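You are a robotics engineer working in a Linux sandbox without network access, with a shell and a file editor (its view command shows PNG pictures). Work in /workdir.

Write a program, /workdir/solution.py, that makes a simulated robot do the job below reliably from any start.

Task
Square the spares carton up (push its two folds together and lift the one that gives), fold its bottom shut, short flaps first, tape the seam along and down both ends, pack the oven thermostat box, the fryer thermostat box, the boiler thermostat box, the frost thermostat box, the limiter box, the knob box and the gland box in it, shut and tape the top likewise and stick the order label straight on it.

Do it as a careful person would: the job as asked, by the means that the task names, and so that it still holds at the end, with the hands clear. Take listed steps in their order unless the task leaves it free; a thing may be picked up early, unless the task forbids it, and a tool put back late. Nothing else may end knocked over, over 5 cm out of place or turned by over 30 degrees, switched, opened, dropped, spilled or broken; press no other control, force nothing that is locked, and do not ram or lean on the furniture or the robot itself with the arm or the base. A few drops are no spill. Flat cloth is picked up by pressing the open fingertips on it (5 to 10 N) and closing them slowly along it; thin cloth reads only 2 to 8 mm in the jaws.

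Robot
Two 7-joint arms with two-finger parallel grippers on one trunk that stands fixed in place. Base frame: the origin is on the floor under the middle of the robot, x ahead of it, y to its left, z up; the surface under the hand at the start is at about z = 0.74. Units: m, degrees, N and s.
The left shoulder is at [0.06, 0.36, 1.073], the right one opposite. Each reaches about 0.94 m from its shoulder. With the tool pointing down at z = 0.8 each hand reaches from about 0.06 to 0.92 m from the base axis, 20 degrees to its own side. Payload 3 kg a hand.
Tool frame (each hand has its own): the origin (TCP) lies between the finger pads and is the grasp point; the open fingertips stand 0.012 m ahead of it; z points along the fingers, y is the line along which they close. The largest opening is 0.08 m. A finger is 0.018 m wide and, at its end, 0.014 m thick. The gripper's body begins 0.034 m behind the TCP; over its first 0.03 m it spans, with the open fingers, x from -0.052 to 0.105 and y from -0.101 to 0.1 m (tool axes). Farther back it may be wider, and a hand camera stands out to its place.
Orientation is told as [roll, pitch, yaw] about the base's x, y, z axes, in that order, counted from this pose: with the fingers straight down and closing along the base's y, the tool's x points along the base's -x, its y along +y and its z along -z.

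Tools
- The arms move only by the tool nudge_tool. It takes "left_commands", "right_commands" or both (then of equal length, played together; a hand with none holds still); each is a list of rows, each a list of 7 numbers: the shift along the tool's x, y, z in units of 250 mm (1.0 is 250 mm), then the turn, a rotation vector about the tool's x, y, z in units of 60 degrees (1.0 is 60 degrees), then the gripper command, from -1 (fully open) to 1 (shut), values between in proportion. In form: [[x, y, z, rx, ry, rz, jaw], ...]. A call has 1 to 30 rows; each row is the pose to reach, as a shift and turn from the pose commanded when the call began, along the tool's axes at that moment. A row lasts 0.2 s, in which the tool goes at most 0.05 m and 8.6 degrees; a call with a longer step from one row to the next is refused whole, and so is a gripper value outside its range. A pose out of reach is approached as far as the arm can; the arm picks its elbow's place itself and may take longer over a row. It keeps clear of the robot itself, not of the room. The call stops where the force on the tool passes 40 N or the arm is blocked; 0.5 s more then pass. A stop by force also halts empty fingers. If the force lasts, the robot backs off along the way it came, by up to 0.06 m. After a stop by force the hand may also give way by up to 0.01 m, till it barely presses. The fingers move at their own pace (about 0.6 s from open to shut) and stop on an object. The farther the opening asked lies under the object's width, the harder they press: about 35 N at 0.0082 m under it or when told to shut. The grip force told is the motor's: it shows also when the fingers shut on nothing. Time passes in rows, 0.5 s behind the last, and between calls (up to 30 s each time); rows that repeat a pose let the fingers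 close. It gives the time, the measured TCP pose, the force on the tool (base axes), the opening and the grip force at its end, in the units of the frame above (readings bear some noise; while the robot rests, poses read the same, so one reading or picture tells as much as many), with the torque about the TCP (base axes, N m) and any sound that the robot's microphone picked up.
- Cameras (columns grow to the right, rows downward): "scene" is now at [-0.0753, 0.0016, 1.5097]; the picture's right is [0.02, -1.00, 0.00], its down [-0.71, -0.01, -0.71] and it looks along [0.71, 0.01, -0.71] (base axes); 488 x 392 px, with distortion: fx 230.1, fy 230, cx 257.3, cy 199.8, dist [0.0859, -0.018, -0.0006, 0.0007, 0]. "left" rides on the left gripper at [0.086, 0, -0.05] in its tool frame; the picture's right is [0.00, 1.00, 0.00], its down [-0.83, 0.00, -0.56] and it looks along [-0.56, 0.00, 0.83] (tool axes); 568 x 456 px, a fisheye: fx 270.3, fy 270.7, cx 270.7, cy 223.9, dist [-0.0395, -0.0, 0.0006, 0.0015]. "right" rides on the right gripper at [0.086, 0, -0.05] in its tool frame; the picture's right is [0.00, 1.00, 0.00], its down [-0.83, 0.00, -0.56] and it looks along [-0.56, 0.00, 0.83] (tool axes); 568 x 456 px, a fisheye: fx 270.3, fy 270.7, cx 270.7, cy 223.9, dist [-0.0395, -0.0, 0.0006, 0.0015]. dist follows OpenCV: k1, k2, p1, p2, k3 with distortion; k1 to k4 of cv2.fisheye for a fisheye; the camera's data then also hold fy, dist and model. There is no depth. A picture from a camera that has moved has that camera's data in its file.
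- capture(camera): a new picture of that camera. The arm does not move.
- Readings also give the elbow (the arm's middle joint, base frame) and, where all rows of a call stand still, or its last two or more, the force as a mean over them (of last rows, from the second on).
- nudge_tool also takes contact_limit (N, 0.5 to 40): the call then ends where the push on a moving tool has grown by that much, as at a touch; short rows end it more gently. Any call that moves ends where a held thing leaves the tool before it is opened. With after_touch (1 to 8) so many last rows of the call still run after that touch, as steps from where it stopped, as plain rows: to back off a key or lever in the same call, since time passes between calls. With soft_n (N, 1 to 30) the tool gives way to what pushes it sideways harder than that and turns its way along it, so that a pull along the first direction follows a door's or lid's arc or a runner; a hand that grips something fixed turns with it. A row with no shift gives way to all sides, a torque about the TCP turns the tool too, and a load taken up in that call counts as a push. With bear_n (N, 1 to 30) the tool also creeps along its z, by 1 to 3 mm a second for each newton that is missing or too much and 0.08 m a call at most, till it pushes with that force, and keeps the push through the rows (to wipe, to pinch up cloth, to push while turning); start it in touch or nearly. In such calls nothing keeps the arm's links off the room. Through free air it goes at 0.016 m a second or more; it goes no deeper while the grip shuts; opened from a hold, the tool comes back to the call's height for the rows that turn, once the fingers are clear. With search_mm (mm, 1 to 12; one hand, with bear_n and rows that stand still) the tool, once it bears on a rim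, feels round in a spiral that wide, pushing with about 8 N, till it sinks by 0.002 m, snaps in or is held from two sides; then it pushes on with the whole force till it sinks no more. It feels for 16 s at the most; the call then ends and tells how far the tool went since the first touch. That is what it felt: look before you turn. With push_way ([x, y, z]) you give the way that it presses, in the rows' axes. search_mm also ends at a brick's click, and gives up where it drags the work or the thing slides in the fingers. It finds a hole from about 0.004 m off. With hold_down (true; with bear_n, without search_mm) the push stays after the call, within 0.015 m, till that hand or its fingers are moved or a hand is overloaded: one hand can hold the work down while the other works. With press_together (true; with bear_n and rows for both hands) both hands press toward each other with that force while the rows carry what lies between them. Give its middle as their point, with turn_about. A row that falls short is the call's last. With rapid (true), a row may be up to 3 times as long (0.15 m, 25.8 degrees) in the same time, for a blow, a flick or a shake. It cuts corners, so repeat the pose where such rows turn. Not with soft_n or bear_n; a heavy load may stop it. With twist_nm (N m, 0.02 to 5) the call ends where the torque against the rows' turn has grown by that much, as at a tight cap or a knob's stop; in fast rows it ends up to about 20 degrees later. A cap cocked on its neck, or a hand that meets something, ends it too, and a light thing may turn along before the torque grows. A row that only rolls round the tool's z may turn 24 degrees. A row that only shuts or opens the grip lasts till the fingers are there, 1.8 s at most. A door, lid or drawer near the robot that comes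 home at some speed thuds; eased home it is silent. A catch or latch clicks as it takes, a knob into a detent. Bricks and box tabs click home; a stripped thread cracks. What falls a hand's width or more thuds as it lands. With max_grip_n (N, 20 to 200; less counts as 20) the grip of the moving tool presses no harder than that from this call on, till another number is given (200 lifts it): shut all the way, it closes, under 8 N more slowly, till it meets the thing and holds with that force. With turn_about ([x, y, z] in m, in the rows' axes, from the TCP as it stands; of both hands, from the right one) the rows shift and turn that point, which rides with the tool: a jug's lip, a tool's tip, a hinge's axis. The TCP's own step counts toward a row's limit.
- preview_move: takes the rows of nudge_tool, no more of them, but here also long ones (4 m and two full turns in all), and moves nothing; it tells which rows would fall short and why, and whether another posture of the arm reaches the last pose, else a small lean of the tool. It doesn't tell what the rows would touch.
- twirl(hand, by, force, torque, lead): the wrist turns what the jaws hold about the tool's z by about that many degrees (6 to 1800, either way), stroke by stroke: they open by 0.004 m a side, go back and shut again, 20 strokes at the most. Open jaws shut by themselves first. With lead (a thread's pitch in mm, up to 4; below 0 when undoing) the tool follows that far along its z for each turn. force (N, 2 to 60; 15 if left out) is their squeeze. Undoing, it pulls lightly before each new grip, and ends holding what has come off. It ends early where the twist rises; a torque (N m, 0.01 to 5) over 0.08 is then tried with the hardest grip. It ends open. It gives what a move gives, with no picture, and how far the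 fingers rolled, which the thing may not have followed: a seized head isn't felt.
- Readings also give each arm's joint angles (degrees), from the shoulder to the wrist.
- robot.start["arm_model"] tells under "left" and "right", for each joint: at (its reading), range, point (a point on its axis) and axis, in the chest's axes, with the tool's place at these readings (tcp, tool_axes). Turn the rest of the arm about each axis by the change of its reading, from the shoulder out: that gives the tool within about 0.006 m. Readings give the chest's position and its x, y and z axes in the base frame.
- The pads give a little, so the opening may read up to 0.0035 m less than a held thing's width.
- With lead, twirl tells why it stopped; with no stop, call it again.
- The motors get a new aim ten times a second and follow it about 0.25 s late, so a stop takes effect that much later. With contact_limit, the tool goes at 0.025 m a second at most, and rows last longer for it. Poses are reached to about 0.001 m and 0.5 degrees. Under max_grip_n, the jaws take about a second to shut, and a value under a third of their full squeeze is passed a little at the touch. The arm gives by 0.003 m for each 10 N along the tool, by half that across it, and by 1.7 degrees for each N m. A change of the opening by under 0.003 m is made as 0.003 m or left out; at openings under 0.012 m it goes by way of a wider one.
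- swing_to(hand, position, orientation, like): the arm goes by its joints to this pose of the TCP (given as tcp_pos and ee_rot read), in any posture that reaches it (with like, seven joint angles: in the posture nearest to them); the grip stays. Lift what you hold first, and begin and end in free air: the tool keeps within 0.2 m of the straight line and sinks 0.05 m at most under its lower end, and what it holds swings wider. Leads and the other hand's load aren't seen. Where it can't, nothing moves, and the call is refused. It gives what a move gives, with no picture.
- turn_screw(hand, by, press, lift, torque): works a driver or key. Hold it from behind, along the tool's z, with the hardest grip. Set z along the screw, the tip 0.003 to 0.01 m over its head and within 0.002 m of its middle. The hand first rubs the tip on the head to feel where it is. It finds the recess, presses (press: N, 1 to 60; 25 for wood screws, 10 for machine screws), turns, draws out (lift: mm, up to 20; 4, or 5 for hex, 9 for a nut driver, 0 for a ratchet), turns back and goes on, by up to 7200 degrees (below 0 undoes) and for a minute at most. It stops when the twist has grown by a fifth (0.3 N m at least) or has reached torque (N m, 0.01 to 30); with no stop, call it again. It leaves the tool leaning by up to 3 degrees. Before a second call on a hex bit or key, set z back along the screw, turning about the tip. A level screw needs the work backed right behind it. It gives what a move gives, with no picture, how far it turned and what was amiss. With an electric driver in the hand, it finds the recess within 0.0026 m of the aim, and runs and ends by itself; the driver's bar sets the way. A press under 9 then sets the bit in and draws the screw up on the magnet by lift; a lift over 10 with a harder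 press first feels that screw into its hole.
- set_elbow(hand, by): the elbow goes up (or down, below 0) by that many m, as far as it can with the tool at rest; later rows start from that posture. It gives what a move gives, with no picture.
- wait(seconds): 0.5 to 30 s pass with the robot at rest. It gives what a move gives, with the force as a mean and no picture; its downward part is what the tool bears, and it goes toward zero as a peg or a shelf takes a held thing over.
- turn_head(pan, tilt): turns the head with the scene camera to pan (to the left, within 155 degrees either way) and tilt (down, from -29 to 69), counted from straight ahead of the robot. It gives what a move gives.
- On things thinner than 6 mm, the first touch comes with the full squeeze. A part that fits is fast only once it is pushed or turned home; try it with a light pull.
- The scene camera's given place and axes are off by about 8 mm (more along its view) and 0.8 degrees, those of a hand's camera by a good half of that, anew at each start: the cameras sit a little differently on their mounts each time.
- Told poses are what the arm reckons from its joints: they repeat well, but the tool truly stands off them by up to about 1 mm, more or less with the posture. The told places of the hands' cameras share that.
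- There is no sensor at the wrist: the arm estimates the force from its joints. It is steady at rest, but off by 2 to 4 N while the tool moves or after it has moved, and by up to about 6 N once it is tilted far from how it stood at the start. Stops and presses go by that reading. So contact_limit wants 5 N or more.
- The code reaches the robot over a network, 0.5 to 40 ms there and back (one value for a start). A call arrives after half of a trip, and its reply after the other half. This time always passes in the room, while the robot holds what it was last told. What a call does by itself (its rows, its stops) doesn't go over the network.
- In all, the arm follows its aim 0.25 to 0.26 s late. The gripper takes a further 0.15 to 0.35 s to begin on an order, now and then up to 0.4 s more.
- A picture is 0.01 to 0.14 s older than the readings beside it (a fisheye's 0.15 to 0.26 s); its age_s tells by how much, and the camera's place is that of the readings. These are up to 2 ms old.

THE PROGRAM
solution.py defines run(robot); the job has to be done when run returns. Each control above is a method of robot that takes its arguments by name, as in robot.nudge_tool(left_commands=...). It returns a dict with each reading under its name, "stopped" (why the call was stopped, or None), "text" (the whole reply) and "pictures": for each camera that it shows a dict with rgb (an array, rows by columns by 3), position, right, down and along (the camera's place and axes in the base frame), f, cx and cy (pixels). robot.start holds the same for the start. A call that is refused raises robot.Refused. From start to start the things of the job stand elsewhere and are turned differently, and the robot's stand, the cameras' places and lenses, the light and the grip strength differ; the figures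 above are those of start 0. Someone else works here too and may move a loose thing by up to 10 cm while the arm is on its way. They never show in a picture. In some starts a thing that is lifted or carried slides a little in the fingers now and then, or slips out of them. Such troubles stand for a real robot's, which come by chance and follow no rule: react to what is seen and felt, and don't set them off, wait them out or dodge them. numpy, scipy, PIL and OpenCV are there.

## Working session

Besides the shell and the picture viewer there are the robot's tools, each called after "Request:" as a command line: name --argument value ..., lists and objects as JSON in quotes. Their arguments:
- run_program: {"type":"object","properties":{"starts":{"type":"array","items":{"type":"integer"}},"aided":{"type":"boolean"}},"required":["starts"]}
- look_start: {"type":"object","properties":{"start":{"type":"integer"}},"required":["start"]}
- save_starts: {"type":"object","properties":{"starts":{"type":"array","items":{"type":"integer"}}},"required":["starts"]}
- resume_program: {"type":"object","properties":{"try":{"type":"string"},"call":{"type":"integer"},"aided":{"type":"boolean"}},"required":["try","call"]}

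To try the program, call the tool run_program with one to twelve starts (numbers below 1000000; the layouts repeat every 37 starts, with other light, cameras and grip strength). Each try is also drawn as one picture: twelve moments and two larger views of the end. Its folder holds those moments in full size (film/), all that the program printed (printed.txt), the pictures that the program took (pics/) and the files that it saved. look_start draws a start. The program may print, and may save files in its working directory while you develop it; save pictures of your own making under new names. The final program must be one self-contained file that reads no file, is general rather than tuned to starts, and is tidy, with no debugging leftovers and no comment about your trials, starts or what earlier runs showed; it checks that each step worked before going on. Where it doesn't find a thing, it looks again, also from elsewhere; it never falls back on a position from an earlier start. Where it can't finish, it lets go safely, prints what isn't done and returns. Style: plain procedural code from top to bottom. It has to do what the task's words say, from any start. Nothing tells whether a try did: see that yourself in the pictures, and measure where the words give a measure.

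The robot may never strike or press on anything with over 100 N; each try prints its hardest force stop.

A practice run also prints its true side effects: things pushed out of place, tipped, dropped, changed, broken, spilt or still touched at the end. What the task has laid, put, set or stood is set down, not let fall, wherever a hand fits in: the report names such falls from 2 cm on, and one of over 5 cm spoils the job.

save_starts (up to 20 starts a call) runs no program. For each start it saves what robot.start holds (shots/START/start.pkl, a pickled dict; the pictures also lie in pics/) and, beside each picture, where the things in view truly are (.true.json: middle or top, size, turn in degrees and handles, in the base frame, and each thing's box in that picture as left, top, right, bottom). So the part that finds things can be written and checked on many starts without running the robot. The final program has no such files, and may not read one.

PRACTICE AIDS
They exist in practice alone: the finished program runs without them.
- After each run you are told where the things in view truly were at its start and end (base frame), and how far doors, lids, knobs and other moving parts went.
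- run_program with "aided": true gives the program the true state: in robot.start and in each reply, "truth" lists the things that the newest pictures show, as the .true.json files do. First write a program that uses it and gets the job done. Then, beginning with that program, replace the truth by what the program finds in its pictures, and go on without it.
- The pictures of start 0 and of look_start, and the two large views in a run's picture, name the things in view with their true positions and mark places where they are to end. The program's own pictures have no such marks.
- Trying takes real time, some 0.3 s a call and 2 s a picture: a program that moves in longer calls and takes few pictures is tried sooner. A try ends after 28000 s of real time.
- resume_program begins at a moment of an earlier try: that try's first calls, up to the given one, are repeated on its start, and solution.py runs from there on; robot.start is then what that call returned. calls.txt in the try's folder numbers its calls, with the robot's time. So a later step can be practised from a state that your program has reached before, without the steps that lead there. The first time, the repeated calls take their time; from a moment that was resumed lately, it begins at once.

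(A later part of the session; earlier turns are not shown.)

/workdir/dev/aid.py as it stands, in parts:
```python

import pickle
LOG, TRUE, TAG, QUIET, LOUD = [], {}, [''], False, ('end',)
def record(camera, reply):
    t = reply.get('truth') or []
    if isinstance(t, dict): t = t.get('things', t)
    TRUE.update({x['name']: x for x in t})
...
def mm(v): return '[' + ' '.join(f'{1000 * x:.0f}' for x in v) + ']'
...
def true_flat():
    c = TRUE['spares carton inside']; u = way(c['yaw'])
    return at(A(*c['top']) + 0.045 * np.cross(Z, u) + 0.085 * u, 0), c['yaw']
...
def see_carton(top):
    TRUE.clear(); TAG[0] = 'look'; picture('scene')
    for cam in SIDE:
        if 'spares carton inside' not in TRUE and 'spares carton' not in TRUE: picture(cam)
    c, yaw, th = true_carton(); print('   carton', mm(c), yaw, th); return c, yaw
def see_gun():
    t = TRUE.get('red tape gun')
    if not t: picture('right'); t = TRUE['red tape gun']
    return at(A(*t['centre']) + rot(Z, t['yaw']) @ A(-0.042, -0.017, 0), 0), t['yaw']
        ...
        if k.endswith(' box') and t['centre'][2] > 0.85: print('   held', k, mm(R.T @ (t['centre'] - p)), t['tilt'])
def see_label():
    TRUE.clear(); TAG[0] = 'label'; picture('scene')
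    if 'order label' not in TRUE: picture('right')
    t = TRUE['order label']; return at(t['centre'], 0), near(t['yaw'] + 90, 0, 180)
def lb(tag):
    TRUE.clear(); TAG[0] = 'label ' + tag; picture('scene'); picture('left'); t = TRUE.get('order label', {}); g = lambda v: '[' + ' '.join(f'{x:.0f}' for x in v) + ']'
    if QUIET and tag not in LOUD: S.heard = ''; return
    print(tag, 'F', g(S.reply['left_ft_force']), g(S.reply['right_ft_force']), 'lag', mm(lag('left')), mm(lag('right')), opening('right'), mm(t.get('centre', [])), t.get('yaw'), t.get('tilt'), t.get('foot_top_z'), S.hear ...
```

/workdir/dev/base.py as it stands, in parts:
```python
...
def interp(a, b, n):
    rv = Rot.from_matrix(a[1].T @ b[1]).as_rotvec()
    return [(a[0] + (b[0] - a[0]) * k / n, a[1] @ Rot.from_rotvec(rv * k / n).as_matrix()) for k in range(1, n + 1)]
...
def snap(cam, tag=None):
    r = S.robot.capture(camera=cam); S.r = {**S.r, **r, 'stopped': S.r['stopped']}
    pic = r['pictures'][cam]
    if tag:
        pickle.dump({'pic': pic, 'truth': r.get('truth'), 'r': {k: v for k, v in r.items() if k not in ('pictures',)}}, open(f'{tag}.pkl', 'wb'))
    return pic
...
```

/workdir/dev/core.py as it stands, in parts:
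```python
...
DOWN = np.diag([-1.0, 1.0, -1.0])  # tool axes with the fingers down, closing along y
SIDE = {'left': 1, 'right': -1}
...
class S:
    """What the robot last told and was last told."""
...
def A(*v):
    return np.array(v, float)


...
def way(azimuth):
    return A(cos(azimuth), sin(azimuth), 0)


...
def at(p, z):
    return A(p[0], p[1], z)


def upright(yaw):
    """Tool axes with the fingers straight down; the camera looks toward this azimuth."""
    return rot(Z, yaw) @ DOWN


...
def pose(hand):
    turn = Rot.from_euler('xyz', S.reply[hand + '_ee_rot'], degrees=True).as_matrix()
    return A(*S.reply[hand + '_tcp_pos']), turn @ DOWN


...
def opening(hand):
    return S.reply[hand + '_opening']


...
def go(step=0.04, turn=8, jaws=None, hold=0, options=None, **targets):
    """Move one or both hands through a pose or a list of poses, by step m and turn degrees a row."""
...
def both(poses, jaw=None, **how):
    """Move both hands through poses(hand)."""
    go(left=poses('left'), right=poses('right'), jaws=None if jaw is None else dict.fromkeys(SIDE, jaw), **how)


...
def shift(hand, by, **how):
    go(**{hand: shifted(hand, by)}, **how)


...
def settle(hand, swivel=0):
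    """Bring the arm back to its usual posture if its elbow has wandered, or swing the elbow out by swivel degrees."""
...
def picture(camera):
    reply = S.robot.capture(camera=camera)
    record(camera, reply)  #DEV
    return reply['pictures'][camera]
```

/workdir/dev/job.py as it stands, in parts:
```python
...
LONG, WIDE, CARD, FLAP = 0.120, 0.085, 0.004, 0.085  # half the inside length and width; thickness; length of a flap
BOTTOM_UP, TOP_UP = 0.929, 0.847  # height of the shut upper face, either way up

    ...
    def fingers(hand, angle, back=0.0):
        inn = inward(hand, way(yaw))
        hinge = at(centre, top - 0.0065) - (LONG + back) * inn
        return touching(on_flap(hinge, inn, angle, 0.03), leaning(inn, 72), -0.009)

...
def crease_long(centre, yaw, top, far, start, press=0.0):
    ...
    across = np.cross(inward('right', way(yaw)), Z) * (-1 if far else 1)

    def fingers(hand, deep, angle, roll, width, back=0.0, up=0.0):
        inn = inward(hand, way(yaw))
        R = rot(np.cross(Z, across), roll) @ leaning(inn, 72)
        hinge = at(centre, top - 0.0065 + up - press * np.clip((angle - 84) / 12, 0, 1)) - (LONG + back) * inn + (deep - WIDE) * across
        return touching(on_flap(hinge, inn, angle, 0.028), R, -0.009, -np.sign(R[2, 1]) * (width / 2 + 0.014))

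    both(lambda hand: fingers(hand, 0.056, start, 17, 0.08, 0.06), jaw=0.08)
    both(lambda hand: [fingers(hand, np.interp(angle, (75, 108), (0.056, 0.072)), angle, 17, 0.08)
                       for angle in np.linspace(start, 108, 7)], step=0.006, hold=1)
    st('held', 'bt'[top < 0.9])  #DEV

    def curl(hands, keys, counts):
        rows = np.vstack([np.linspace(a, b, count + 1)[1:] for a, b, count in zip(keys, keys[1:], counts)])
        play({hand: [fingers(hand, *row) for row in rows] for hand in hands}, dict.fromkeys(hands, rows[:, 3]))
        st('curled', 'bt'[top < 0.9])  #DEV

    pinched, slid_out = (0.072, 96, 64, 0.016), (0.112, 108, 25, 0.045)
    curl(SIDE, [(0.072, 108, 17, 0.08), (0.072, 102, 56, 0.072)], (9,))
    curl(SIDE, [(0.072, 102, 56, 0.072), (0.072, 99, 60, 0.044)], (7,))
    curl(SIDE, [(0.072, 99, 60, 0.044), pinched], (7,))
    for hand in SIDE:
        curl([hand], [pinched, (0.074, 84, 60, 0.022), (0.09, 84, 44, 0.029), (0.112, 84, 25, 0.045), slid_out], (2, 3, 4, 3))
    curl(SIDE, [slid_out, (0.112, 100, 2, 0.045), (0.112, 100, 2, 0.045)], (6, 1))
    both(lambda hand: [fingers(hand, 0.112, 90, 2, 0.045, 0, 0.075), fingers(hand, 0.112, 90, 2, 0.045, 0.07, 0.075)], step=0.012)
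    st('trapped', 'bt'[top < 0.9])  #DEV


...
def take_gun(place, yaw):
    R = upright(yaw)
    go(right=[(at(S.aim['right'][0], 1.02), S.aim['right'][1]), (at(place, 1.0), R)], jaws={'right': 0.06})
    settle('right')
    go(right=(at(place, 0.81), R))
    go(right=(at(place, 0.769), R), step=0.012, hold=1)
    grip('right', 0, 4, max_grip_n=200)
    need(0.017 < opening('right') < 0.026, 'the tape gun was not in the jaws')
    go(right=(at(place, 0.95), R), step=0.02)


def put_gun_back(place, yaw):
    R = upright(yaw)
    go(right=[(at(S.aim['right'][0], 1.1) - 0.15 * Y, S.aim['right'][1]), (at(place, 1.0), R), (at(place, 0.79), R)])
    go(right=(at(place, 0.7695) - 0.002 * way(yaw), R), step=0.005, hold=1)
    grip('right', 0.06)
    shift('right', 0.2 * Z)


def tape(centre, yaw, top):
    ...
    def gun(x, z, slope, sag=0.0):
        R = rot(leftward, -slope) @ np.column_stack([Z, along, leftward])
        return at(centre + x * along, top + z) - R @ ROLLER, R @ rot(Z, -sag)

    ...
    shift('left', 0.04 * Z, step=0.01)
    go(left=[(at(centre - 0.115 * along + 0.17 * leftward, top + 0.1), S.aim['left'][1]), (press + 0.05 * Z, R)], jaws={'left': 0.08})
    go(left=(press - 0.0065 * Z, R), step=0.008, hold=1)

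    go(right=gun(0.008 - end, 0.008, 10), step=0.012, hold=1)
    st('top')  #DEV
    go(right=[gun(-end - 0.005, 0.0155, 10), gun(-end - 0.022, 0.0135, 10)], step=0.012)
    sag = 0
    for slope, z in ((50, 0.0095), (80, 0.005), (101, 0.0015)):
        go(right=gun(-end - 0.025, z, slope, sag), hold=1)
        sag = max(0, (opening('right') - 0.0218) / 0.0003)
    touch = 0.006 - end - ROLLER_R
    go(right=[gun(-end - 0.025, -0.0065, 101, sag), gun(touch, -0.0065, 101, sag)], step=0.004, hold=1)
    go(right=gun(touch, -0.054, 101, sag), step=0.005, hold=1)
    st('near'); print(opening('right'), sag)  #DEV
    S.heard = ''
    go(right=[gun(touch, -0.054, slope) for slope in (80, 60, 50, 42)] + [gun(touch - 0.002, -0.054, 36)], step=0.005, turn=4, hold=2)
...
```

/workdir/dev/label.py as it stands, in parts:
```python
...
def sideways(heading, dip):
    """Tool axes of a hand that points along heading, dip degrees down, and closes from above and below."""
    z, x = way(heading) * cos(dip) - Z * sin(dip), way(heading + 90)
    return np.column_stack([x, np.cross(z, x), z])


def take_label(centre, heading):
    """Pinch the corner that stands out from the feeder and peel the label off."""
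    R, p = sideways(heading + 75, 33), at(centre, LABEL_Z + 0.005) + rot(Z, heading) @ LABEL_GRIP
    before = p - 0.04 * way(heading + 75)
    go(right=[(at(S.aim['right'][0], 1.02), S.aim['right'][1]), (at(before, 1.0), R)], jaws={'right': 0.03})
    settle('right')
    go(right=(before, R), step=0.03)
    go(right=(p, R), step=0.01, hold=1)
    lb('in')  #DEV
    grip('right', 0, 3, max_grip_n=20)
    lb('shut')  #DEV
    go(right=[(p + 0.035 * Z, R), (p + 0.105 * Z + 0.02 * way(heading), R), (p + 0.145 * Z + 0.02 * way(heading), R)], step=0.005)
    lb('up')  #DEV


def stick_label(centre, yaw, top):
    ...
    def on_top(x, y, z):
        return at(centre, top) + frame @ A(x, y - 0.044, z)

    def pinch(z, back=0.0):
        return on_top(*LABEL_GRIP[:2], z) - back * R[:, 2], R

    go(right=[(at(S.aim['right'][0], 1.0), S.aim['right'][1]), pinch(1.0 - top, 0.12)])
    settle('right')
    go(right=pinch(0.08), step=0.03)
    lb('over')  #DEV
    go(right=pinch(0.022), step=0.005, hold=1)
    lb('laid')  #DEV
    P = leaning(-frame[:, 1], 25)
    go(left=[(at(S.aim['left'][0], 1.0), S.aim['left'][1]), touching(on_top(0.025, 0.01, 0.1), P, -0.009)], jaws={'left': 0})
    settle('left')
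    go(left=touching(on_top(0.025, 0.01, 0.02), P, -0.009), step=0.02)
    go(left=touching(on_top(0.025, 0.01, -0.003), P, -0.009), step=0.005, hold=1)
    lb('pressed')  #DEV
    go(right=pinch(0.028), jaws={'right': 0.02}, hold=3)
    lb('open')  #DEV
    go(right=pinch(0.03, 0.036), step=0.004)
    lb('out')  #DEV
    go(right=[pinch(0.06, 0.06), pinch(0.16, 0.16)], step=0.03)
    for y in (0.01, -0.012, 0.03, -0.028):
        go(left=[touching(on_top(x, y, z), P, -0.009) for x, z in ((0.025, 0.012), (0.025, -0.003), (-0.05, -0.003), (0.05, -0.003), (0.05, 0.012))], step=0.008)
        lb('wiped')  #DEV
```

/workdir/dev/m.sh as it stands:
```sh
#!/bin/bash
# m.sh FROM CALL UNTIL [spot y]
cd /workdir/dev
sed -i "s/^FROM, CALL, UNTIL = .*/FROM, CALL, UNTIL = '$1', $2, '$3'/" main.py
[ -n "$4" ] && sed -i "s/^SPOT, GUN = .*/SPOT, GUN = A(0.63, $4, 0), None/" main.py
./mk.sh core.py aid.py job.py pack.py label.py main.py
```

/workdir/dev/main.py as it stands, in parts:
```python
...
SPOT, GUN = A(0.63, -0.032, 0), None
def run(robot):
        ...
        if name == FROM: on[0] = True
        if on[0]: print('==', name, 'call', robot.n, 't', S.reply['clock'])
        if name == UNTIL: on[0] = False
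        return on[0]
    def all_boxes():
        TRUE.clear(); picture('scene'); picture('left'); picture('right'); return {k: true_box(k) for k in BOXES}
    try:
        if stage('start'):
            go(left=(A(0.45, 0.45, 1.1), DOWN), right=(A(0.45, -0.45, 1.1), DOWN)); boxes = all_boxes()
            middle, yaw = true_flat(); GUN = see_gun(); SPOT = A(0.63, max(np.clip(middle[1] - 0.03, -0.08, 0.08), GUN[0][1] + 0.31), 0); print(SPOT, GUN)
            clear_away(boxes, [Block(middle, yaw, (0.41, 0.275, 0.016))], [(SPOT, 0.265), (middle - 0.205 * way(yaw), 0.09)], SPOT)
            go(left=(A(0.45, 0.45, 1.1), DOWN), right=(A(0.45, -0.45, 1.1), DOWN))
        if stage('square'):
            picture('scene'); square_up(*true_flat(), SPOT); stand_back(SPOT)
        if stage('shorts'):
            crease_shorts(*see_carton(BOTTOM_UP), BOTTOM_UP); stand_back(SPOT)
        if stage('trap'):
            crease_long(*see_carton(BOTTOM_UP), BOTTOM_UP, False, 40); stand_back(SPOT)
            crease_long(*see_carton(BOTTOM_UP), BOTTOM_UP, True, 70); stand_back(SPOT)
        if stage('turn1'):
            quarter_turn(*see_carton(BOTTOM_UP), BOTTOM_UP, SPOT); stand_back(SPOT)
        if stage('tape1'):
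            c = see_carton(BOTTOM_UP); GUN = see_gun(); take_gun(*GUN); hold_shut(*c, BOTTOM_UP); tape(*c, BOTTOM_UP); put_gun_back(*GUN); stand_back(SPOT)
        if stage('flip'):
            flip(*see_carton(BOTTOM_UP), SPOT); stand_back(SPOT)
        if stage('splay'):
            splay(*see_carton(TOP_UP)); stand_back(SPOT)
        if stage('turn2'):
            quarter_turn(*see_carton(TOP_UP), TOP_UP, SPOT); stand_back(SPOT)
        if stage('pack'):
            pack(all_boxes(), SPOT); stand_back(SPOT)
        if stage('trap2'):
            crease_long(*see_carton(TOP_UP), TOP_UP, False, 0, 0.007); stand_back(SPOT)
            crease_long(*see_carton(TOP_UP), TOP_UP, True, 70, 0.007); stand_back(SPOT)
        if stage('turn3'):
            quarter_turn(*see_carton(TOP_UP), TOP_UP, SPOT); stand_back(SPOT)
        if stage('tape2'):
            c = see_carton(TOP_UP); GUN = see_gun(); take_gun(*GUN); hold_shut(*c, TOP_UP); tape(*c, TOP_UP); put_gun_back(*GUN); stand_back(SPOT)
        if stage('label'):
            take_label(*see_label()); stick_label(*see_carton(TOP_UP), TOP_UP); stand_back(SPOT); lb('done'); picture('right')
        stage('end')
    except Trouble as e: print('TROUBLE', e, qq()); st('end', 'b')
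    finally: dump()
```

View /workdir/view/a.png

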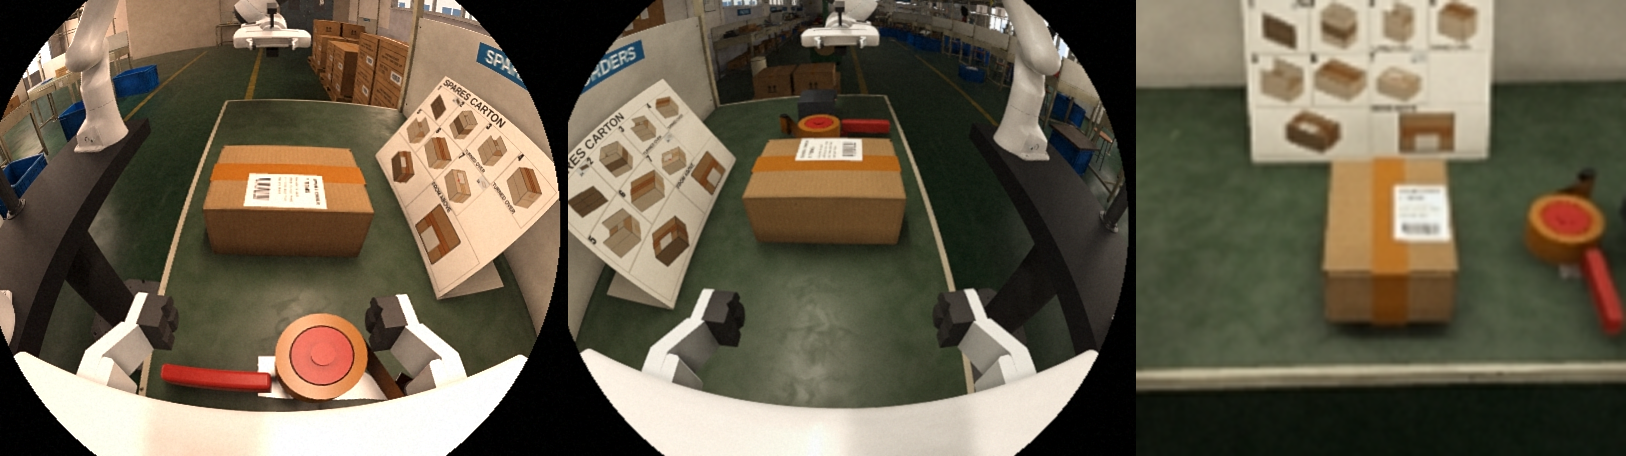

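```bash
cd /workdir/dev; python - <<'E'
s=open('job.py').read()
s=s.replace("BOTTOM_UP, TOP_UP = 0.929, 0.847","BOTTOM_UP, TOP_UP = 0.929, 0.845")
s=s.replace('''    both(lambda hand: fingers(hand, 0.056, start, 17, 0.08, 0.06), jaw=0.08)
    both(lambda hand: [fingers(hand, np.interp(angle, (75, 108), (0.056, 0.072)), angle, 17, 0.08)
                       for angle in np.linspace(start, 108, 7)], step=0.006, hold=1)''','''    both(lambda hand: fingers(hand, 0.058, start, 17, 0.08, 0.06), jaw=0.08)
    both(lambda hand: [fingers(hand, 0.058, angle, 17, 0.08) for angle in np.linspace(start, 108, 6)], step=0.006, hold=1)''')
s=s.replace('''    curl(SIDE, [(0.072, 108, 17, 0.08), (0.072, 102, 56, 0.072)], (9,))
    curl(SIDE, [(0.072, 102, 56, 0.072), (0.072, 99, 60, 0.044)], (7,))
    curl(SIDE, [(0.072, 99, 60, 0.044), pinched], (7,))''','''    curl(SIDE, [(0.058, 108, 17, 0.08), (0.06, 102, 56, 0.072), pinched], (9, 14))''')
s=s.replace("pinched, slid_out = (0.072, 96, 64, 0.016)","pinched, slid_out = (0.066, 96, 64, 0.016)").replace("(0.074, 84, 60, 0.022)","(0.07, 84, 60, 0.022)")
s=s.replace('''    go(right=(at(place, 0.81), R))
''','''    go(right=(at(place + 0.06 * way(yaw), 0.95), R), hold=1)
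    place, yaw = see_gun(True)
    R = upright(yaw)
    go(right=(at(place, 0.81), R))
''')
s=s.replace('''    go(right=(at(place, 0.95), R), step=0.02)
''','''    snap('gun gripped', 'right')  #DEV
    go(right=(at(place, 0.95), R), step=0.02)
    snap('gun lifted', 'right')  #DEV
    return place, yaw
''')
s=s.replace('''    settle('right')
    go(right=gun(end + 0.03, -0.054, 3), step=0.02)''','''    settle('right')
    snap('gun start', 'right')  #DEV
    go(right=gun(end + 0.03, -0.054, 3), step=0.02)''')
s=s.replace('''    go(right=(at(place, 0.7695) - 0.002 * way(yaw), R), step=0.005, hold=1)''','''    snap('gun back', 'right')  #DEV
    go(right=(at(place, 0.7695) - 0.002 * way(yaw), R), step=0.005, hold=1)''')
open('job.py','w').write(s)

s=open('label.py').read()
a=s.index("    for y in (0.01, -0.012")
s=s[:a]+'''    shift('left', 0.03 * Z, step=0.01)
    for width, direction in ((0.004, -1), (0.04, 1)):
        go(left=[(on_top(direction * x, 0, 0.012 + z), upright(heading)) for x in np.linspace(-0.046, 0.046, 7) for z in (0.008, -0.004, -0.004, 0.008)],
           jaws={'left': width}, step=0.016)
        lb('dabbed')  #DEV
'''
s=s.replace('''    R, p = sideways(heading + 75, 33)''','''    go(right=[(at(S.aim['right'][0], 1.02), S.aim['right'][1]), (at(centre, 0.98), upright(heading))], hold=1)
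    centre, heading = see_label(True)
    R, p = sideways(heading + 75, 33)''')
s=s.replace("    lb('over')  #DEV","    lb('over'); snap('label over', 'right')  #DEV")
s=s.replace("    shift('left', 0.03 * Z, step=0.01)\n","    shift('left', 0.03 * Z, step=0.01)\n    go(left=(on_top(0.046, 0, 0.04), upright(heading)))\n")
open('label.py','w').write(s)

s=open('aid.py').read()
s=s.replace("import pickle\n","import pickle\nOUT = open('log.txt', 'w')\n_print = print\ndef print(*a): _print(*a, file=OUT, flush=True)\n")
s=s.replace("""    TRUE.clear(); TAG[0] = 'look'; picture('scene')
    for cam in SIDE:
        if 'spares carton inside' not in TRUE and 'spares carton' not in TRUE: picture(cam)
""","""    TRUE.clear(); TAG[0] = 'look'; picture('scene')
    if S.aim['left'][1][2, 2] > -0.5: picture('left')
    picture('right')
""")
s=s.replace("""def see_gun():
    t = TRUE.get('red tape gun')""","""def snap(tag, cam):
    TRUE.clear(); TAG[0] = tag; picture(cam); t = TRUE.get('red tape gun'); p, R = pose('right')
    if t and tag.startswith('gun'): print('  ', tag, mm(R.T @ (t['centre'] - p)), t['yaw'], t['tilt'], opening('right'))
def see_gun(close=False):
    if close: TRUE.clear(); TAG[0] = 'gun hover'; picture('right')
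    t = TRUE.get('red tape gun')""")
s=s.replace("""def see_label():
    TRUE.clear(); TAG[0] = 'label'; picture('scene')""","""def see_label(close=False):
    TRUE.clear(); TAG[0] = 'label hover' if close else 'label'; picture('right' if close else 'scene')""")
open('aid.py','w').write(s)

s=open('main.py').read()
s=s.replace("0, 0.007)","0, 0.005)")
s=s.replace("GUN = see_gun(); take_gun(*GUN)","GUN = take_gun(*see_gun())")
s=s.replace("""            go(left=(A(0.45, 0.45, 1.1), DOWN), right=(A(0.45, -0.45, 1.1), DOWN)); boxes = all_boxes()
            middle, yaw = true_flat(); GUN""","""            park = lambda hand: (A(0.4, 0.5 * SIDE[hand], 1.1), DOWN)
            both(park, hold=1); TAG[0] = 'first'; picture('scene'); middle, yaw = true_flat()
            for hand in SIDE:
                for turn in (0, -90, -180):
                    go(**{hand: (at(middle - 0.045 * way(turn * SIDE[hand]), 1.05), upright(turn * SIDE[hand]))}, hold=1); TAG[0] = 'flat'; picture(hand)
                go(**{hand: park(hand)}); settle(hand)
            both(lambda hand: (A(0.6, 0.32 * SIDE[hand], 1.14), DOWN), hold=1); TAG[0] = 'survey'; boxes = all_boxes(); go(right=park('right'))
            middle, yaw = true_flat(); GUN""")
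s=s.replace("    except Trouble as e: print(","    except Trouble as e: _print('TROUBLE', e); print(")
open('main.py','w').write(s)
E
cat pr.sh; ./m.sh start 0 end
```

```text
#!/bin/bash
d=$(ls -d /workdir/runs/*/ | sort | tail -1); [ -n "$1" ] && d=$(ls -d /workdir/runs/$1*/)
sed -e 's/left joints allow a turn[^|]*| right joints allow a turn[^]]*\]//' -e 's/spares carton //g' $d/printed.txt | grep -v '^ *>> *$'
```

Request:
run_program --starts '[0,3,8,14,21,33]' --aided true

```text
start 0: the program ran to its end; ended at 205 s after 126 calls; force stops 1, the hardest at 48 N; side effects: sp gun is still touched; sp carton back bottom is still touched; sp carton front bottom is still touched; picture: runs/076_start0/film.png
truly, at the start (base frame, m): spares carton middle [0.614, 0.095, 0.742], turned -76.0 degrees; oven thermostat box middle [0.598, 0.542, 0.76], turned 138.0 degrees; spares carton inside top [0.571, 0.084, 0.828], turned -76.0 degrees; fryer thermostat box middle [0.742, 0.318, 0.76], turned -119.0 degrees; boiler thermostat box middle [0.825, 0.161, 0.76], turned -1.0 degrees; frost thermostat box middle [0.636, 0.304, 0.76], turned -44.0 degrees; limiter box middle [0.703, 0.478, 0.758], turned -31.0 degrees; knob box middle [0.598, 0.409, 0.761], turned -1.0 degrees; gland box middle [0.783, 0.556, 0.755], turned -95.0 degrees; order label middle [0.607, -0.458, 0.815], turned -95.0 degrees; spares carton back bottom flap middle [0.564, -0.093, 0.752], turned to 0.0 degrees (shut 90.0, open 0.0); spares carton front bottom flap middle [0.523, 0.072, 0.742], turned to 0.0 degrees (shut 90.0, open 0.0); spares carton left bottom flap middle [0.518, 0.107, 0.749], turned to 0.0 degrees (shut 90.0, open 0.0); spares carton back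 wall middle [0.655, -0.07, 0.752], turned to 178.0 degrees (shut 90.0, open 0.0); spares carton left wall middle [0.605, 0.129, 0.749], turned to 2.0 degrees (shut 90.0, open 0.0); spares carton back top flap middle [0.746, -0.047, 0.752], turned to 0.0 degrees (shut 90.0, open 0.0)
truly, at the end (base frame, m): spares carton middle [0.63, -0.106, 0.876], turned 0.0 degrees; oven thermostat box middle [0.598, 0.542, 0.76], turned 138.0 degrees; spares carton inside top [0.63, -0.019, 0.921], turned 0.0 degrees; fryer thermostat box middle [0.742, 0.318, 0.76], turned -119.0 degrees; boiler thermostat box middle [0.825, 0.161, 0.76], turned -1.0 degrees; frost thermostat box middle [0.636, 0.304, 0.76], turned -44.0 degrees; limiter box middle [0.703, 0.478, 0.758], turned -31.0 degrees; knob box middle [0.598, 0.409, 0.761], turned -1.0 degrees; gland box middle [0.783, 0.556, 0.755], turned -95.0 degrees; order label middle [0.607, -0.458, 0.815], turned -95.0 degrees; spares carton left bottom flap middle [0.549, -0.019, 0.937], turned to 72.0 degrees (shut 90.0, open 0.0); red tape gun middle [0.776, -0.308, 0.95], turned 4.0 degrees; spares carton left wall middle [0.508, -0.019, 0.876], turned to 89.9 degrees (shut 90.0, open 0.0); spares carton front bottom flap middle [0.63, -0.1, 0.97], turned to 7.6 degrees (shut 90.0, open 0.0); spares carton back bottom flap middle [0.63, 0.062, 0.97], turned to 7.6 degrees (shut 90.0, open 0.0); spares carton back wall middle [0.63, 0.068, 0.876], turned to 90.1 degrees (shut 90.0, open 0.0)
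truly, parts that move: spares carton back bottom flap turns from 90 (shut) to 0 (open) degrees: 0 at the start, 0 to 28.7 on the way, 7.6 at the end; spares carton front bottom flap turns from 90 (shut) to 0 (open) degrees: 0 at the start, 0 to 26.6 on the way, 7.6 at the end; spares carton left bottom flap turns from 90 (shut) to 0 (open) degrees: 0 at the start, 0 to 96.8 on the way, 72 at the end; spares carton back wall turns from 90 (shut) to 0 (open) degrees: 178 at the start, 45 to 178 on the way, 90.1 at the end; spares carton left wall turns from 90 (shut) to 0 (open) degrees: 2 at the start, 2 to 135 on the way, 89.9 at the end; spares carton back top flap turns from 90 (shut) to 0 (open) degrees: 0 at the start, -0.7 to 0 on the way, -0.7 at the end; spares carton front top flap turns from 90 (shut) to 0 (open) degrees: 0 at the start, 0 to 0.9 on the way, 0.9 at the end; spares carton left top flap turns from 90 (shut) to 0 (open) degrees: 0 at the start, 0 to 0 on the way, 0 at the end
TROUBLE stopped in row 14 (left hand): the force on the tool passed its limit at 48 N (the readings are from after the stop); the commanded pose is now the measured one

start 3: the program ran to its end; ended at 243 s after 152 calls; force stops 1, the hardest at 46 N; side effects: sp carton front bottom is still touched; sp gun is still touched; picture: runs/076_start3/film.png
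truly, at the start (base frame, m): spares carton middle [0.541, 0.021, 0.742], turned -86.0 degrees; oven thermostat box middle [0.521, 0.266, 0.76], turned -95.0 degrees; spares carton inside top [0.496, 0.018, 0.828], turned -86.0 degrees; fryer thermostat box middle [0.631, 0.237, 0.76], turned -100.0 degrees; boiler thermostat box middle [0.757, 0.014, 0.76], turned 98.0 degrees; frost thermostat box middle [0.531, 0.356, 0.76], turned -173.0 degrees; limiter box middle [0.628, 0.341, 0.758], turned 80.0 degrees; knob box middle [0.79, 0.166, 0.761], turned -110.0 degrees; gland box middle [0.755, 0.395, 0.755], turned 13.0 degrees; order label middle [0.703, -0.528, 0.815], turned -93.0 degrees; spares carton back top flap middle [0.648, -0.141, 0.752], turned to 0.0 degrees (shut 90.0, open 0.0); spares carton back wall middle [0.554, -0.148, 0.752], turned to 178.0 degrees (shut 90.0, open 0.0); spares carton front top flap middle [0.634, 0.028, 0.742], turned to 0.0 degrees (shut 90.0, open 0.0); spares carton left top flap middle [0.628, 0.063, 0.749], turned to 0.0 degrees (shut 90.0, open 0.0); spares carton back bottom flap middle [0.46, -0.155, 0.752], turned to 0.0 degrees (shut 90.0, open 0.0); spares carton left wall middle [0.538, 0.056, 0.749], turned to 2.0 degrees (shut 90.0, open 0.0)
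truly, at the end (base frame, m): spares carton middle [0.628, -0.112, 0.876], turned -3.0 degrees; oven thermostat box middle [0.521, 0.266, 0.76], turned -95.0 degrees; fryer thermostat box middle [0.631, 0.237, 0.76], turned -100.0 degrees; boiler thermostat box middle [0.6, 0.461, 0.76], turned 0.0 degrees; frost thermostat box middle [0.531, 0.356, 0.76], turned -173.0 degrees; limiter box middle [0.628, 0.341, 0.758], turned 80.0 degrees; knob box middle [0.72, 0.521, 0.761], turned 0.0 degrees; gland box middle [0.755, 0.395, 0.755], turned 13.0 degrees; order label middle [0.703, -0.528, 0.815], turned -93.0 degrees; spares carton left bottom flap middle [0.555, -0.022, 0.925], turned to 88.3 degrees (shut 90.0, open 0.0); red tape gun middle [0.724, -0.339, 0.935], turned 5.0 degrees; spares carton front bottom flap middle [0.629, -0.077, 0.953], turned to 53.5 degrees (shut 90.0, open 0.0); spares carton left wall middle [0.512, -0.019, 0.876], turned to 88.9 degrees (shut 90.0, open 0.0); spares carton back bottom flap middle [0.639, 0.054, 0.97], turned to 10.9 degrees (shut 90.0, open 0.0); spares carton back wall middle [0.639, 0.062, 0.876], turned to 91.1 degrees (shut 90.0, open 0.0); spares carton left top flap middle [0.512, -0.019, 0.787], turned to 0.0 degrees (shut 90.0, open 0.0)
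truly, parts that move: spares carton back top flap turns from 90 (shut) to 0 (open) degrees: 0 at the start, -0.8 to 0 on the way, -0.8 at the end; spares carton back wall turns from 90 (shut) to 0 (open) degrees: 178 at the start, 45 to 178 on the way, 91.1 at the end; spares carton front top flap turns from 90 (shut) to 0 (open) degrees: 0 at the start, 0 to 1 on the way, 1 at the end; spares carton left top flap turns from 90 (shut) to 0 (open) degrees: 0 at the start, 0 to 0 on the way, 0 at the end; spares carton back bottom flap turns from 90 (shut) to 0 (open) degrees: 0 at the start, 0 to 25.9 on the way, 10.9 at the end; spares carton left wall turns from 90 (shut) to 0 (open) degrees: 2 at the start, 2 to 135 on the way, 88.9 at the end; spares carton front bottom flap turns from 90 (shut) to 0 (open) degrees: 0 at the start, 0 to 90.3 on the way, 53.5 at the end; spares carton left bottom flap turns from 90 (shut) to 0 (open) degrees: 0 at the start, 0 to 97.2 on the way, 88.3 at the end
TROUBLE stopped in row 16 (left hand): the force on the tool passed its limit at 46 N (the readings are from after the stop); the commanded pose is now the measured one

start 8: the program ran to its end; ended at 240 s after 151 calls; force stops 1, the hardest at 44 N; side effects: sp gun is still touched; sp carton back bottom is still touched; sp carton front bottom is still touched; picture: runs/076_start8/film.png
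truly, at the start (base frame, m): spares carton middle [0.6, 0.108, 0.742], turned -87.0 degrees; oven thermostat box middle [0.732, 0.443, 0.76], turned -49.0 degrees; spares carton inside top [0.556, 0.106, 0.828], turned -87.0 degrees; fryer thermostat box middle [0.721, 0.31, 0.76], turned -111.0 degrees; boiler thermostat box middle [0.836, 0.411, 0.76], turned 101.0 degrees; frost thermostat box middle [0.588, 0.507, 0.76], turned -3.0 degrees; limiter box middle [0.582, 0.403, 0.758], turned 30.0 degrees; knob box middle [0.81, 0.171, 0.761], turned 77.0 degrees; gland box middle [0.829, 0.262, 0.755], turned -164.0 degrees; order label middle [0.693, -0.457, 0.815], turned -105.0 degrees; spares carton back wall middle [0.608, -0.062, 0.752], turned to 178.0 degrees (shut 90.0, open 0.0); spares carton back bottom flap middle [0.514, -0.066, 0.752], turned to 0.0 degrees (shut 90.0, open 0.0); spares carton left bottom flap middle [0.509, 0.139, 0.749], turned to 0.0 degrees (shut 90.0, open 0.0); spares carton back top flap middle [0.701, -0.058, 0.752], turned to 0.0 degrees (shut 90.0, open 0.0); spares carton front bottom flap middle [0.506, 0.103, 0.742], turned to 0.0 degrees (shut 90.0, open 0.0); spares carton left wall middle [0.599, 0.143, 0.749], turned to 2.0 degrees (shut 90.0, open 0.0)
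truly, at the end (base frame, m): spares carton middle [0.65, -0.05, 0.876], turned 0.0 degrees; oven thermostat box middle [0.732, 0.443, 0.76], turned -49.0 degrees; fryer thermostat box middle [0.721, 0.31, 0.76], turned -111.0 degrees; boiler thermostat box middle [0.836, 0.411, 0.76], turned 101.0 degrees; frost thermostat box middle [0.588, 0.507, 0.76], turned -3.0 degrees; limiter box middle [0.582, 0.403, 0.758], turned 30.0 degrees; knob box middle [0.52, 0.3, 0.764], turned -18.0 degrees; gland box middle [0.829, 0.262, 0.755], turned -164.0 degrees; order label middle [0.693, -0.457, 0.815], turned -105.0 degrees; spares carton left bottom flap middle [0.569, 0.037, 0.939], turned to 69.0 degrees (shut 90.0, open 0.0); red tape gun middle [0.655, -0.262, 0.95], turned -12.0 degrees; spares carton left wall middle [0.528, 0.037, 0.876], turned to 89.9 degrees (shut 90.0, open 0.0); spares carton front bottom flap middle [0.65, -0.045, 0.97], turned to 6.3 degrees (shut 90.0, open 0.0); spares carton back bottom flap middle [0.651, 0.119, 0.97], turned to 6.1 degrees (shut 90.0, open 0.0); spares carton back wall middle [0.651, 0.124, 0.876], turned to 90.1 degrees (shut 90.0, open 0.0); spares carton left top flap middle [0.528, 0.037, 0.787], turned to 0.0 degrees (shut 90.0, open 0.0)
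truly, parts that move: spares carton back wall turns from 90 (shut) to 0 (open) degrees: 178 at the start, 45 to 178 on the way, 90.1 at the end; spares carton back bottom flap turns from 90 (shut) to 0 (open) degrees: 0 at the start, 0 to 25.9 on the way, 6.1 at the end; spares carton left bottom flap turns from 90 (shut) to 0 (open) degrees: 0 at the start, 0 to 96.5 on the way, 69 at the end; spares carton back top flap turns from 90 (shut) to 0 (open) degrees: 0 at the start, 0 to 0 on the way, -0 at the end; spares carton front bottom flap turns from 90 (shut) to 0 (open) degrees: 0 at the start, 0 to 29.2 on the way, 6.3 at the end; spares carton left wall turns from 90 (shut) to 0 (open) degrees: 2 at the start, 2 to 135 on the way, 89.9 at the end; spares carton front top flap turns from 90 (shut) to 0 (open) degrees: 0 at the start, 0 to 0 on the way, 0 at the end; spares carton left top flap turns from 90 (shut) to 0 (open) degrees: 0 at the start, 0 to 0 on the way, 0 at the end
TROUBLE stopped in row 14 (left hand): the force on the tool passed its limit at 44 N (the readings are from after the stop); the commanded pose is now the measured one

start 14: the program ran to its end; ended at 244 s after 150 calls; force stops 1, the hardest at 44 N; side effects: sp gun is still touched; sp carton back bottom is still touched; sp carton front bottom is still touched; picture: runs/076_start14/film.png
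truly, at the start (base frame, m): oven thermostat box middle [0.564, 0.254, 0.76], turned 146.0 degrees; spares carton inside top [0.64, 0.07, 0.828], turned -90.0 degrees; fryer thermostat box middle [0.869, 0.447, 0.76], turned 91.0 degrees; boiler thermostat box middle [0.886, 0.128, 0.76], turned 83.0 degrees; frost thermostat box middle [0.685, 0.262, 0.76], turned -78.0 degrees; limiter box middle [0.577, 0.44, 0.758], turned -25.0 degrees; knob box middle [0.729, 0.347, 0.761], turned 171.0 degrees; gland box middle [0.846, 0.286, 0.755], turned 10.0 degrees; order label middle [0.725, -0.485, 0.815], turned -90.0 degrees; spares carton back bottom flap middle [0.591, -0.1, 0.752], turned to 0.0 degrees (shut 90.0, open 0.0); spares carton back wall middle [0.685, -0.1, 0.752], turned to 178.0 degrees (shut 90.0, open 0.0); spares carton back top flap middle [0.779, -0.1, 0.752], turned to 0.0 degrees (shut 90.0, open 0.0); red tape gun middle [0.704, -0.325, 0.769], turned 0.0 degrees; spares carton front bottom flap middle [0.591, 0.07, 0.742], turned to 0.0 degrees (shut 90.0, open 0.0); spares carton left bottom flap middle [0.595, 0.105, 0.749], turned to 0.0 degrees (shut 90.0, open 0.0); spares carton left wall middle [0.685, 0.105, 0.749], turned to 2.0 degrees (shut 90.0, open 0.0)
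truly, at the end (base frame, m): spares carton middle [0.632, -0.12, 0.876], turned 0.0 degrees; oven thermostat box middle [0.564, 0.254, 0.76], turned 146.0 degrees; fryer thermostat box middle [0.6, 0.561, 0.76], turned 0.0 degrees; boiler thermostat box middle [0.7, 0.482, 0.76], turned 0.0 degrees; frost thermostat box middle [0.685, 0.262, 0.76], turned -78.0 degrees; limiter box middle [0.577, 0.44, 0.758], turned -25.0 degrees; knob box middle [0.729, 0.347, 0.761], turned 171.0 degrees; gland box middle [0.846, 0.286, 0.755], turned 10.0 degrees; order label middle [0.725, -0.485, 0.815], turned -90.0 degrees; spares carton left bottom flap middle [0.553, -0.032, 0.933], turned to 77.5 degrees (shut 90.0, open 0.0); red tape gun middle [0.703, -0.325, 0.95], turned 0.0 degrees; spares carton left wall middle [0.511, -0.032, 0.876], turned to 89.9 degrees (shut 90.0, open 0.0); spares carton front bottom flap middle [0.632, -0.111, 0.97], turned to 11.1 degrees (shut 90.0, open 0.0); spares carton back bottom flap middle [0.633, 0.046, 0.97], turned to 11.0 degrees (shut 90.0, open 0.0); spares carton back wall middle [0.633, 0.054, 0.876], turned to 90.1 degrees (shut 90.0, open 0.0); spares carton left top flap middle [0.511, -0.032, 0.787], turned to 0.0 degrees (shut 90.0, open 0.0)
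truly, parts that move: spares carton back bottom flap turns from 90 (shut) to 0 (open) degrees: 0 at the start, 0 to 26.9 on the way, 11 at the end; spares carton back wall turns from 90 (shut) to 0 (open) degrees: 178 at the start, 45 to 178 on the way, 90.1 at the end; spares carton back top flap turns from 90 (shut) to 0 (open) degrees: 0 at the start, -0.6 to 0 on the way, -0.6 at the end; spares carton front bottom flap turns from 90 (shut) to 0 (open) degrees: 0 at the start, 0 to 35.3 on the way, 11.1 at the end; spares carton left bottom flap turns from 90 (shut) to 0 (open) degrees: 0 at the start, 0 to 95.4 on the way, 77.5 at the end; spares carton left wall turns from 90 (shut) to 0 (open) degrees: 2 at the start, 2 to 135 on the way, 89.9 at the end; spares carton front top flap turns from 90 (shut) to 0 (open) degrees: 0 at the start, 0 to 1 on the way, 1 at the end; spares carton left top flap turns from 90 (shut) to 0 (open) degrees: 0 at the start, 0 to 0 on the way, 0 at the end
TROUBLE stopped in row 14 (left hand): the force on the tool passed its limit at 44 N (the readings are from after the stop); the commanded pose is now the measured one

start 21: the program ran to its end; ended at 220 s after 137 calls; force stops 1, the hardest at 40 N; side effects: sp label feed is still touched; picture: runs/076_start21/film.png
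truly, at the start (base frame, m): spares carton middle [0.612, 0.074, 0.742], turned -66.0 degrees; oven thermostat box middle [0.581, 0.502, 0.76], turned 161.0 degrees; spares carton inside top [0.571, 0.056, 0.828], turned -66.0 degrees; fryer thermostat box middle [0.691, 0.321, 0.76], turned -162.0 degrees; boiler thermostat box middle [0.914, 0.342, 0.76], turned -83.0 degrees; frost thermostat box middle [0.689, 0.47, 0.76], turned -54.0 degrees; limiter box middle [0.561, 0.381, 0.758], turned -102.0 degrees; knob box middle [0.793, 0.3, 0.761], turned -109.0 degrees; gland box middle [0.832, 0.47, 0.755], turned 73.0 degrees; order label middle [0.663, -0.456, 0.815], turned -88.0 degrees; spares carton back bottom flap middle [0.597, -0.119, 0.752], turned to 0.0 degrees (shut 90.0, open 0.0); spares carton front bottom flap middle [0.527, 0.035, 0.742], turned to 0.0 degrees (shut 90.0, open 0.0); spares carton left bottom flap middle [0.516, 0.069, 0.749], turned to 0.0 degrees (shut 90.0, open 0.0); spares carton back wall middle [0.682, -0.081, 0.752], turned to 178.0 degrees (shut 90.0, open 0.0); spares carton left wall middle [0.598, 0.106, 0.749], turned to 2.0 degrees (shut 90.0, open 0.0); spares carton back top flap middle [0.768, -0.042, 0.752], turned to 0.0 degrees (shut 90.0, open 0.0)
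truly, at the end (base frame, m): spares carton middle [0.66, -0.018, 0.876], turned -39.0 degrees; oven thermostat box middle [0.581, 0.502, 0.76], turned 161.0 degrees; fryer thermostat box middle [0.691, 0.321, 0.76], turned -162.0 degrees; boiler thermostat box middle [0.563, 0.297, 0.76], turned -2.0 degrees; frost thermostat box middle [0.689, 0.47, 0.76], turned -54.0 degrees; limiter box middle [0.561, 0.381, 0.758], turned -102.0 degrees; knob box middle [0.793, 0.3, 0.761], turned -109.0 degrees; gland box middle [0.832, 0.47, 0.755], turned 73.0 degrees; order label middle [0.663, -0.456, 0.815], turned -88.0 degrees; red tape gun middle [0.686, -0.292, 0.769], turned -6.0 degrees; label feeder middle [0.689, -0.455, 0.777], turned -88.0 degrees; spares carton left wall middle [0.623, 0.125, 0.876], turned to 88.7 degrees (shut 90.0, open 0.0); spares carton left bottom flap middle [0.656, 0.097, 0.925], turned to 87.8 degrees (shut 90.0, open 0.0); spares carton back bottom flap middle [0.767, 0.106, 0.969], turned to 13.0 degrees (shut 90.0, open 0.0); spares carton front top flap middle [0.661, -0.018, 0.783], turned to 0.1 degrees (shut 90.0, open 0.0); spares carton back wall middle [0.774, 0.113, 0.876], turned to 91.3 degrees (shut 90.0, open 0.0)
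truly, parts that move: spares carton back bottom flap turns from 90 (shut) to 0 (open) degrees: 0 at the start, 0 to 30.2 on the way, 13 at the end; spares carton front bottom flap turns from 90 (shut) to 0 (open) degrees: 0 at the start, 0 to 90.3 on the way, 38.4 at the end; spares carton left bottom flap turns from 90 (shut) to 0 (open) degrees: 0 at the start, 0 to 95.8 on the way, 87.8 at the end; spares carton back wall turns from 90 (shut) to 0 (open) degrees: 178 at the start, 45 to 178 on the way, 91.3 at the end; spares carton left wall turns from 90 (shut) to 0 (open) degrees: 2 at the start, 2 to 135 on the way, 88.7 at the end; spares carton back top flap turns from 90 (shut) to 0 (open) degrees: 0 at the start, 0 to 0 on the way, 0 at the end; spares carton front top flap turns from 90 (shut) to 0 (open) degrees: 0 at the start, 0 to 0.1 on the way, 0.1 at the end; spares carton left top flap turns from 90 (shut) to 0 (open) degrees: 0 at the start, 0 to 0 on the way, 0 at the end
TROUBLE stopped in row 5 (right hand): the force on the tool passed its limit at 40 N (the readings are from after the stop); the commanded pose is now the measured one

start 33: the program ran to its end; ended at 235 s after 143 calls; force stops 1, the hardest at 40 N; side effects: sp label feed is still touched; picture: runs/076_start33/film.png
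truly, at the start (base frame, m): spares carton middle [0.569, 0.088, 0.742], turned -89.0 degrees; oven thermostat box middle [0.521, 0.363, 0.76], turned -75.0 degrees; spares carton inside top [0.524, 0.087, 0.828], turned -89.0 degrees; fryer thermostat box middle [0.882, 0.452, 0.76], turned 143.0 degrees; boiler thermostat box middle [0.811, 0.293, 0.76], turned 160.0 degrees; frost thermostat box middle [0.699, 0.479, 0.76], turned 98.0 degrees; limiter box middle [0.649, 0.561, 0.758], turned 55.0 degrees; knob box middle [0.709, 0.3, 0.761], turned -1.0 degrees; gland box middle [0.784, 0.107, 0.755], turned -94.0 degrees; order label middle [0.615, -0.428, 0.815], turned -88.0 degrees; spares carton back bottom flap middle [0.477, -0.084, 0.752], turned to 0.0 degrees (shut 90.0, open 0.0); spares carton back wall middle [0.571, -0.082, 0.752], turned to 178.0 degrees (shut 90.0, open 0.0); spares carton front bottom flap middle [0.475, 0.086, 0.742], turned to 0.0 degrees (shut 90.0, open 0.0); spares carton left bottom flap middle [0.478, 0.122, 0.749], turned to 0.0 degrees (shut 90.0, open 0.0); spares carton back top flap middle [0.665, -0.081, 0.752], turned to 0.0 degrees (shut 90.0, open 0.0); spares carton left wall middle [0.568, 0.123, 0.749], turned to 2.0 degrees (shut 90.0, open 0.0)
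truly, at the end (base frame, m): oven thermostat box middle [0.521, 0.363, 0.76], turned -75.0 degrees; spares carton inside top [0.629, 0.039, 0.921], turned 0.0 degrees; fryer thermostat box middle [0.8, 0.56, 0.76], turned 0.0 degrees; boiler thermostat box middle [0.811, 0.293, 0.76], turned 160.0 degrees; frost thermostat box middle [0.699, 0.479, 0.76], turned 98.0 degrees; limiter box middle [0.649, 0.561, 0.758], turned 55.0 degrees; knob box middle [0.709, 0.3, 0.761], turned -1.0 degrees; gland box middle [0.56, 0.48, 0.755], turned 0.0 degrees; order label middle [0.615, -0.428, 0.815], turned -88.0 degrees; red tape gun middle [0.705, -0.253, 0.769], turned 0.0 degrees; label feeder middle [0.641, -0.427, 0.777], turned -88.0 degrees; spares carton front top flap middle [0.629, -0.047, 0.783], turned to 1.0 degrees (shut 90.0, open 0.0); spares carton back wall middle [0.629, 0.126, 0.876], turned to 90.1 degrees (shut 90.0, open 0.0); spares carton back bottom flap middle [0.629, 0.097, 0.959], turned to 42.4 degrees (shut 90.0, open 0.0); spares carton front bottom flap middle [0.629, -0.019, 0.96], turned to 41.1 degrees (shut 90.0, open 0.0); spares carton right top flap middle [0.751, 0.039, 0.787], turned to -0.0 degrees (shut 90.0, open 0.0)
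truly, parts that move: spares carton back bottom flap turns from 90 (shut) to 0 (open) degrees: 0 at the start, 0 to 90.3 on the way, 42.4 at the end; spares carton back wall turns from 90 (shut) to 0 (open) degrees: 178 at the start, 45 to 178 on the way, 90.1 at the end; spares carton front bottom flap turns from 90 (shut) to 0 (open) degrees: 0 at the start, 0 to 90.3 on the way, 41.1 at the end; spares carton left bottom flap turns from 90 (shut) to 0 (open) degrees: 0 at the start, 0 to 95.8 on the way, 86.6 at the end; spares carton back top flap turns from 90 (shut) to 0 (open) degrees: 0 at the start, 0 to 0 on the way, 0 at the end; spares carton left wall turns from 90 (shut) to 0 (open) degrees: 2 at the start, 2 to 135 on the way, 89.9 at the end; spares carton front top flap turns from 90 (shut) to 0 (open) degrees: 0 at the start, 0 to 1 on the way, 1 at the end; spares carton left top flap turns from 90 (shut) to 0 (open) degrees: 0 at the start, 0 to 0 on the way, 0 at the end
TROUBLE stopped in row 5 (right hand): the force on the tool passed its limit at 40 N (the readings are from after the stop); the commanded pose is now the measured one
```

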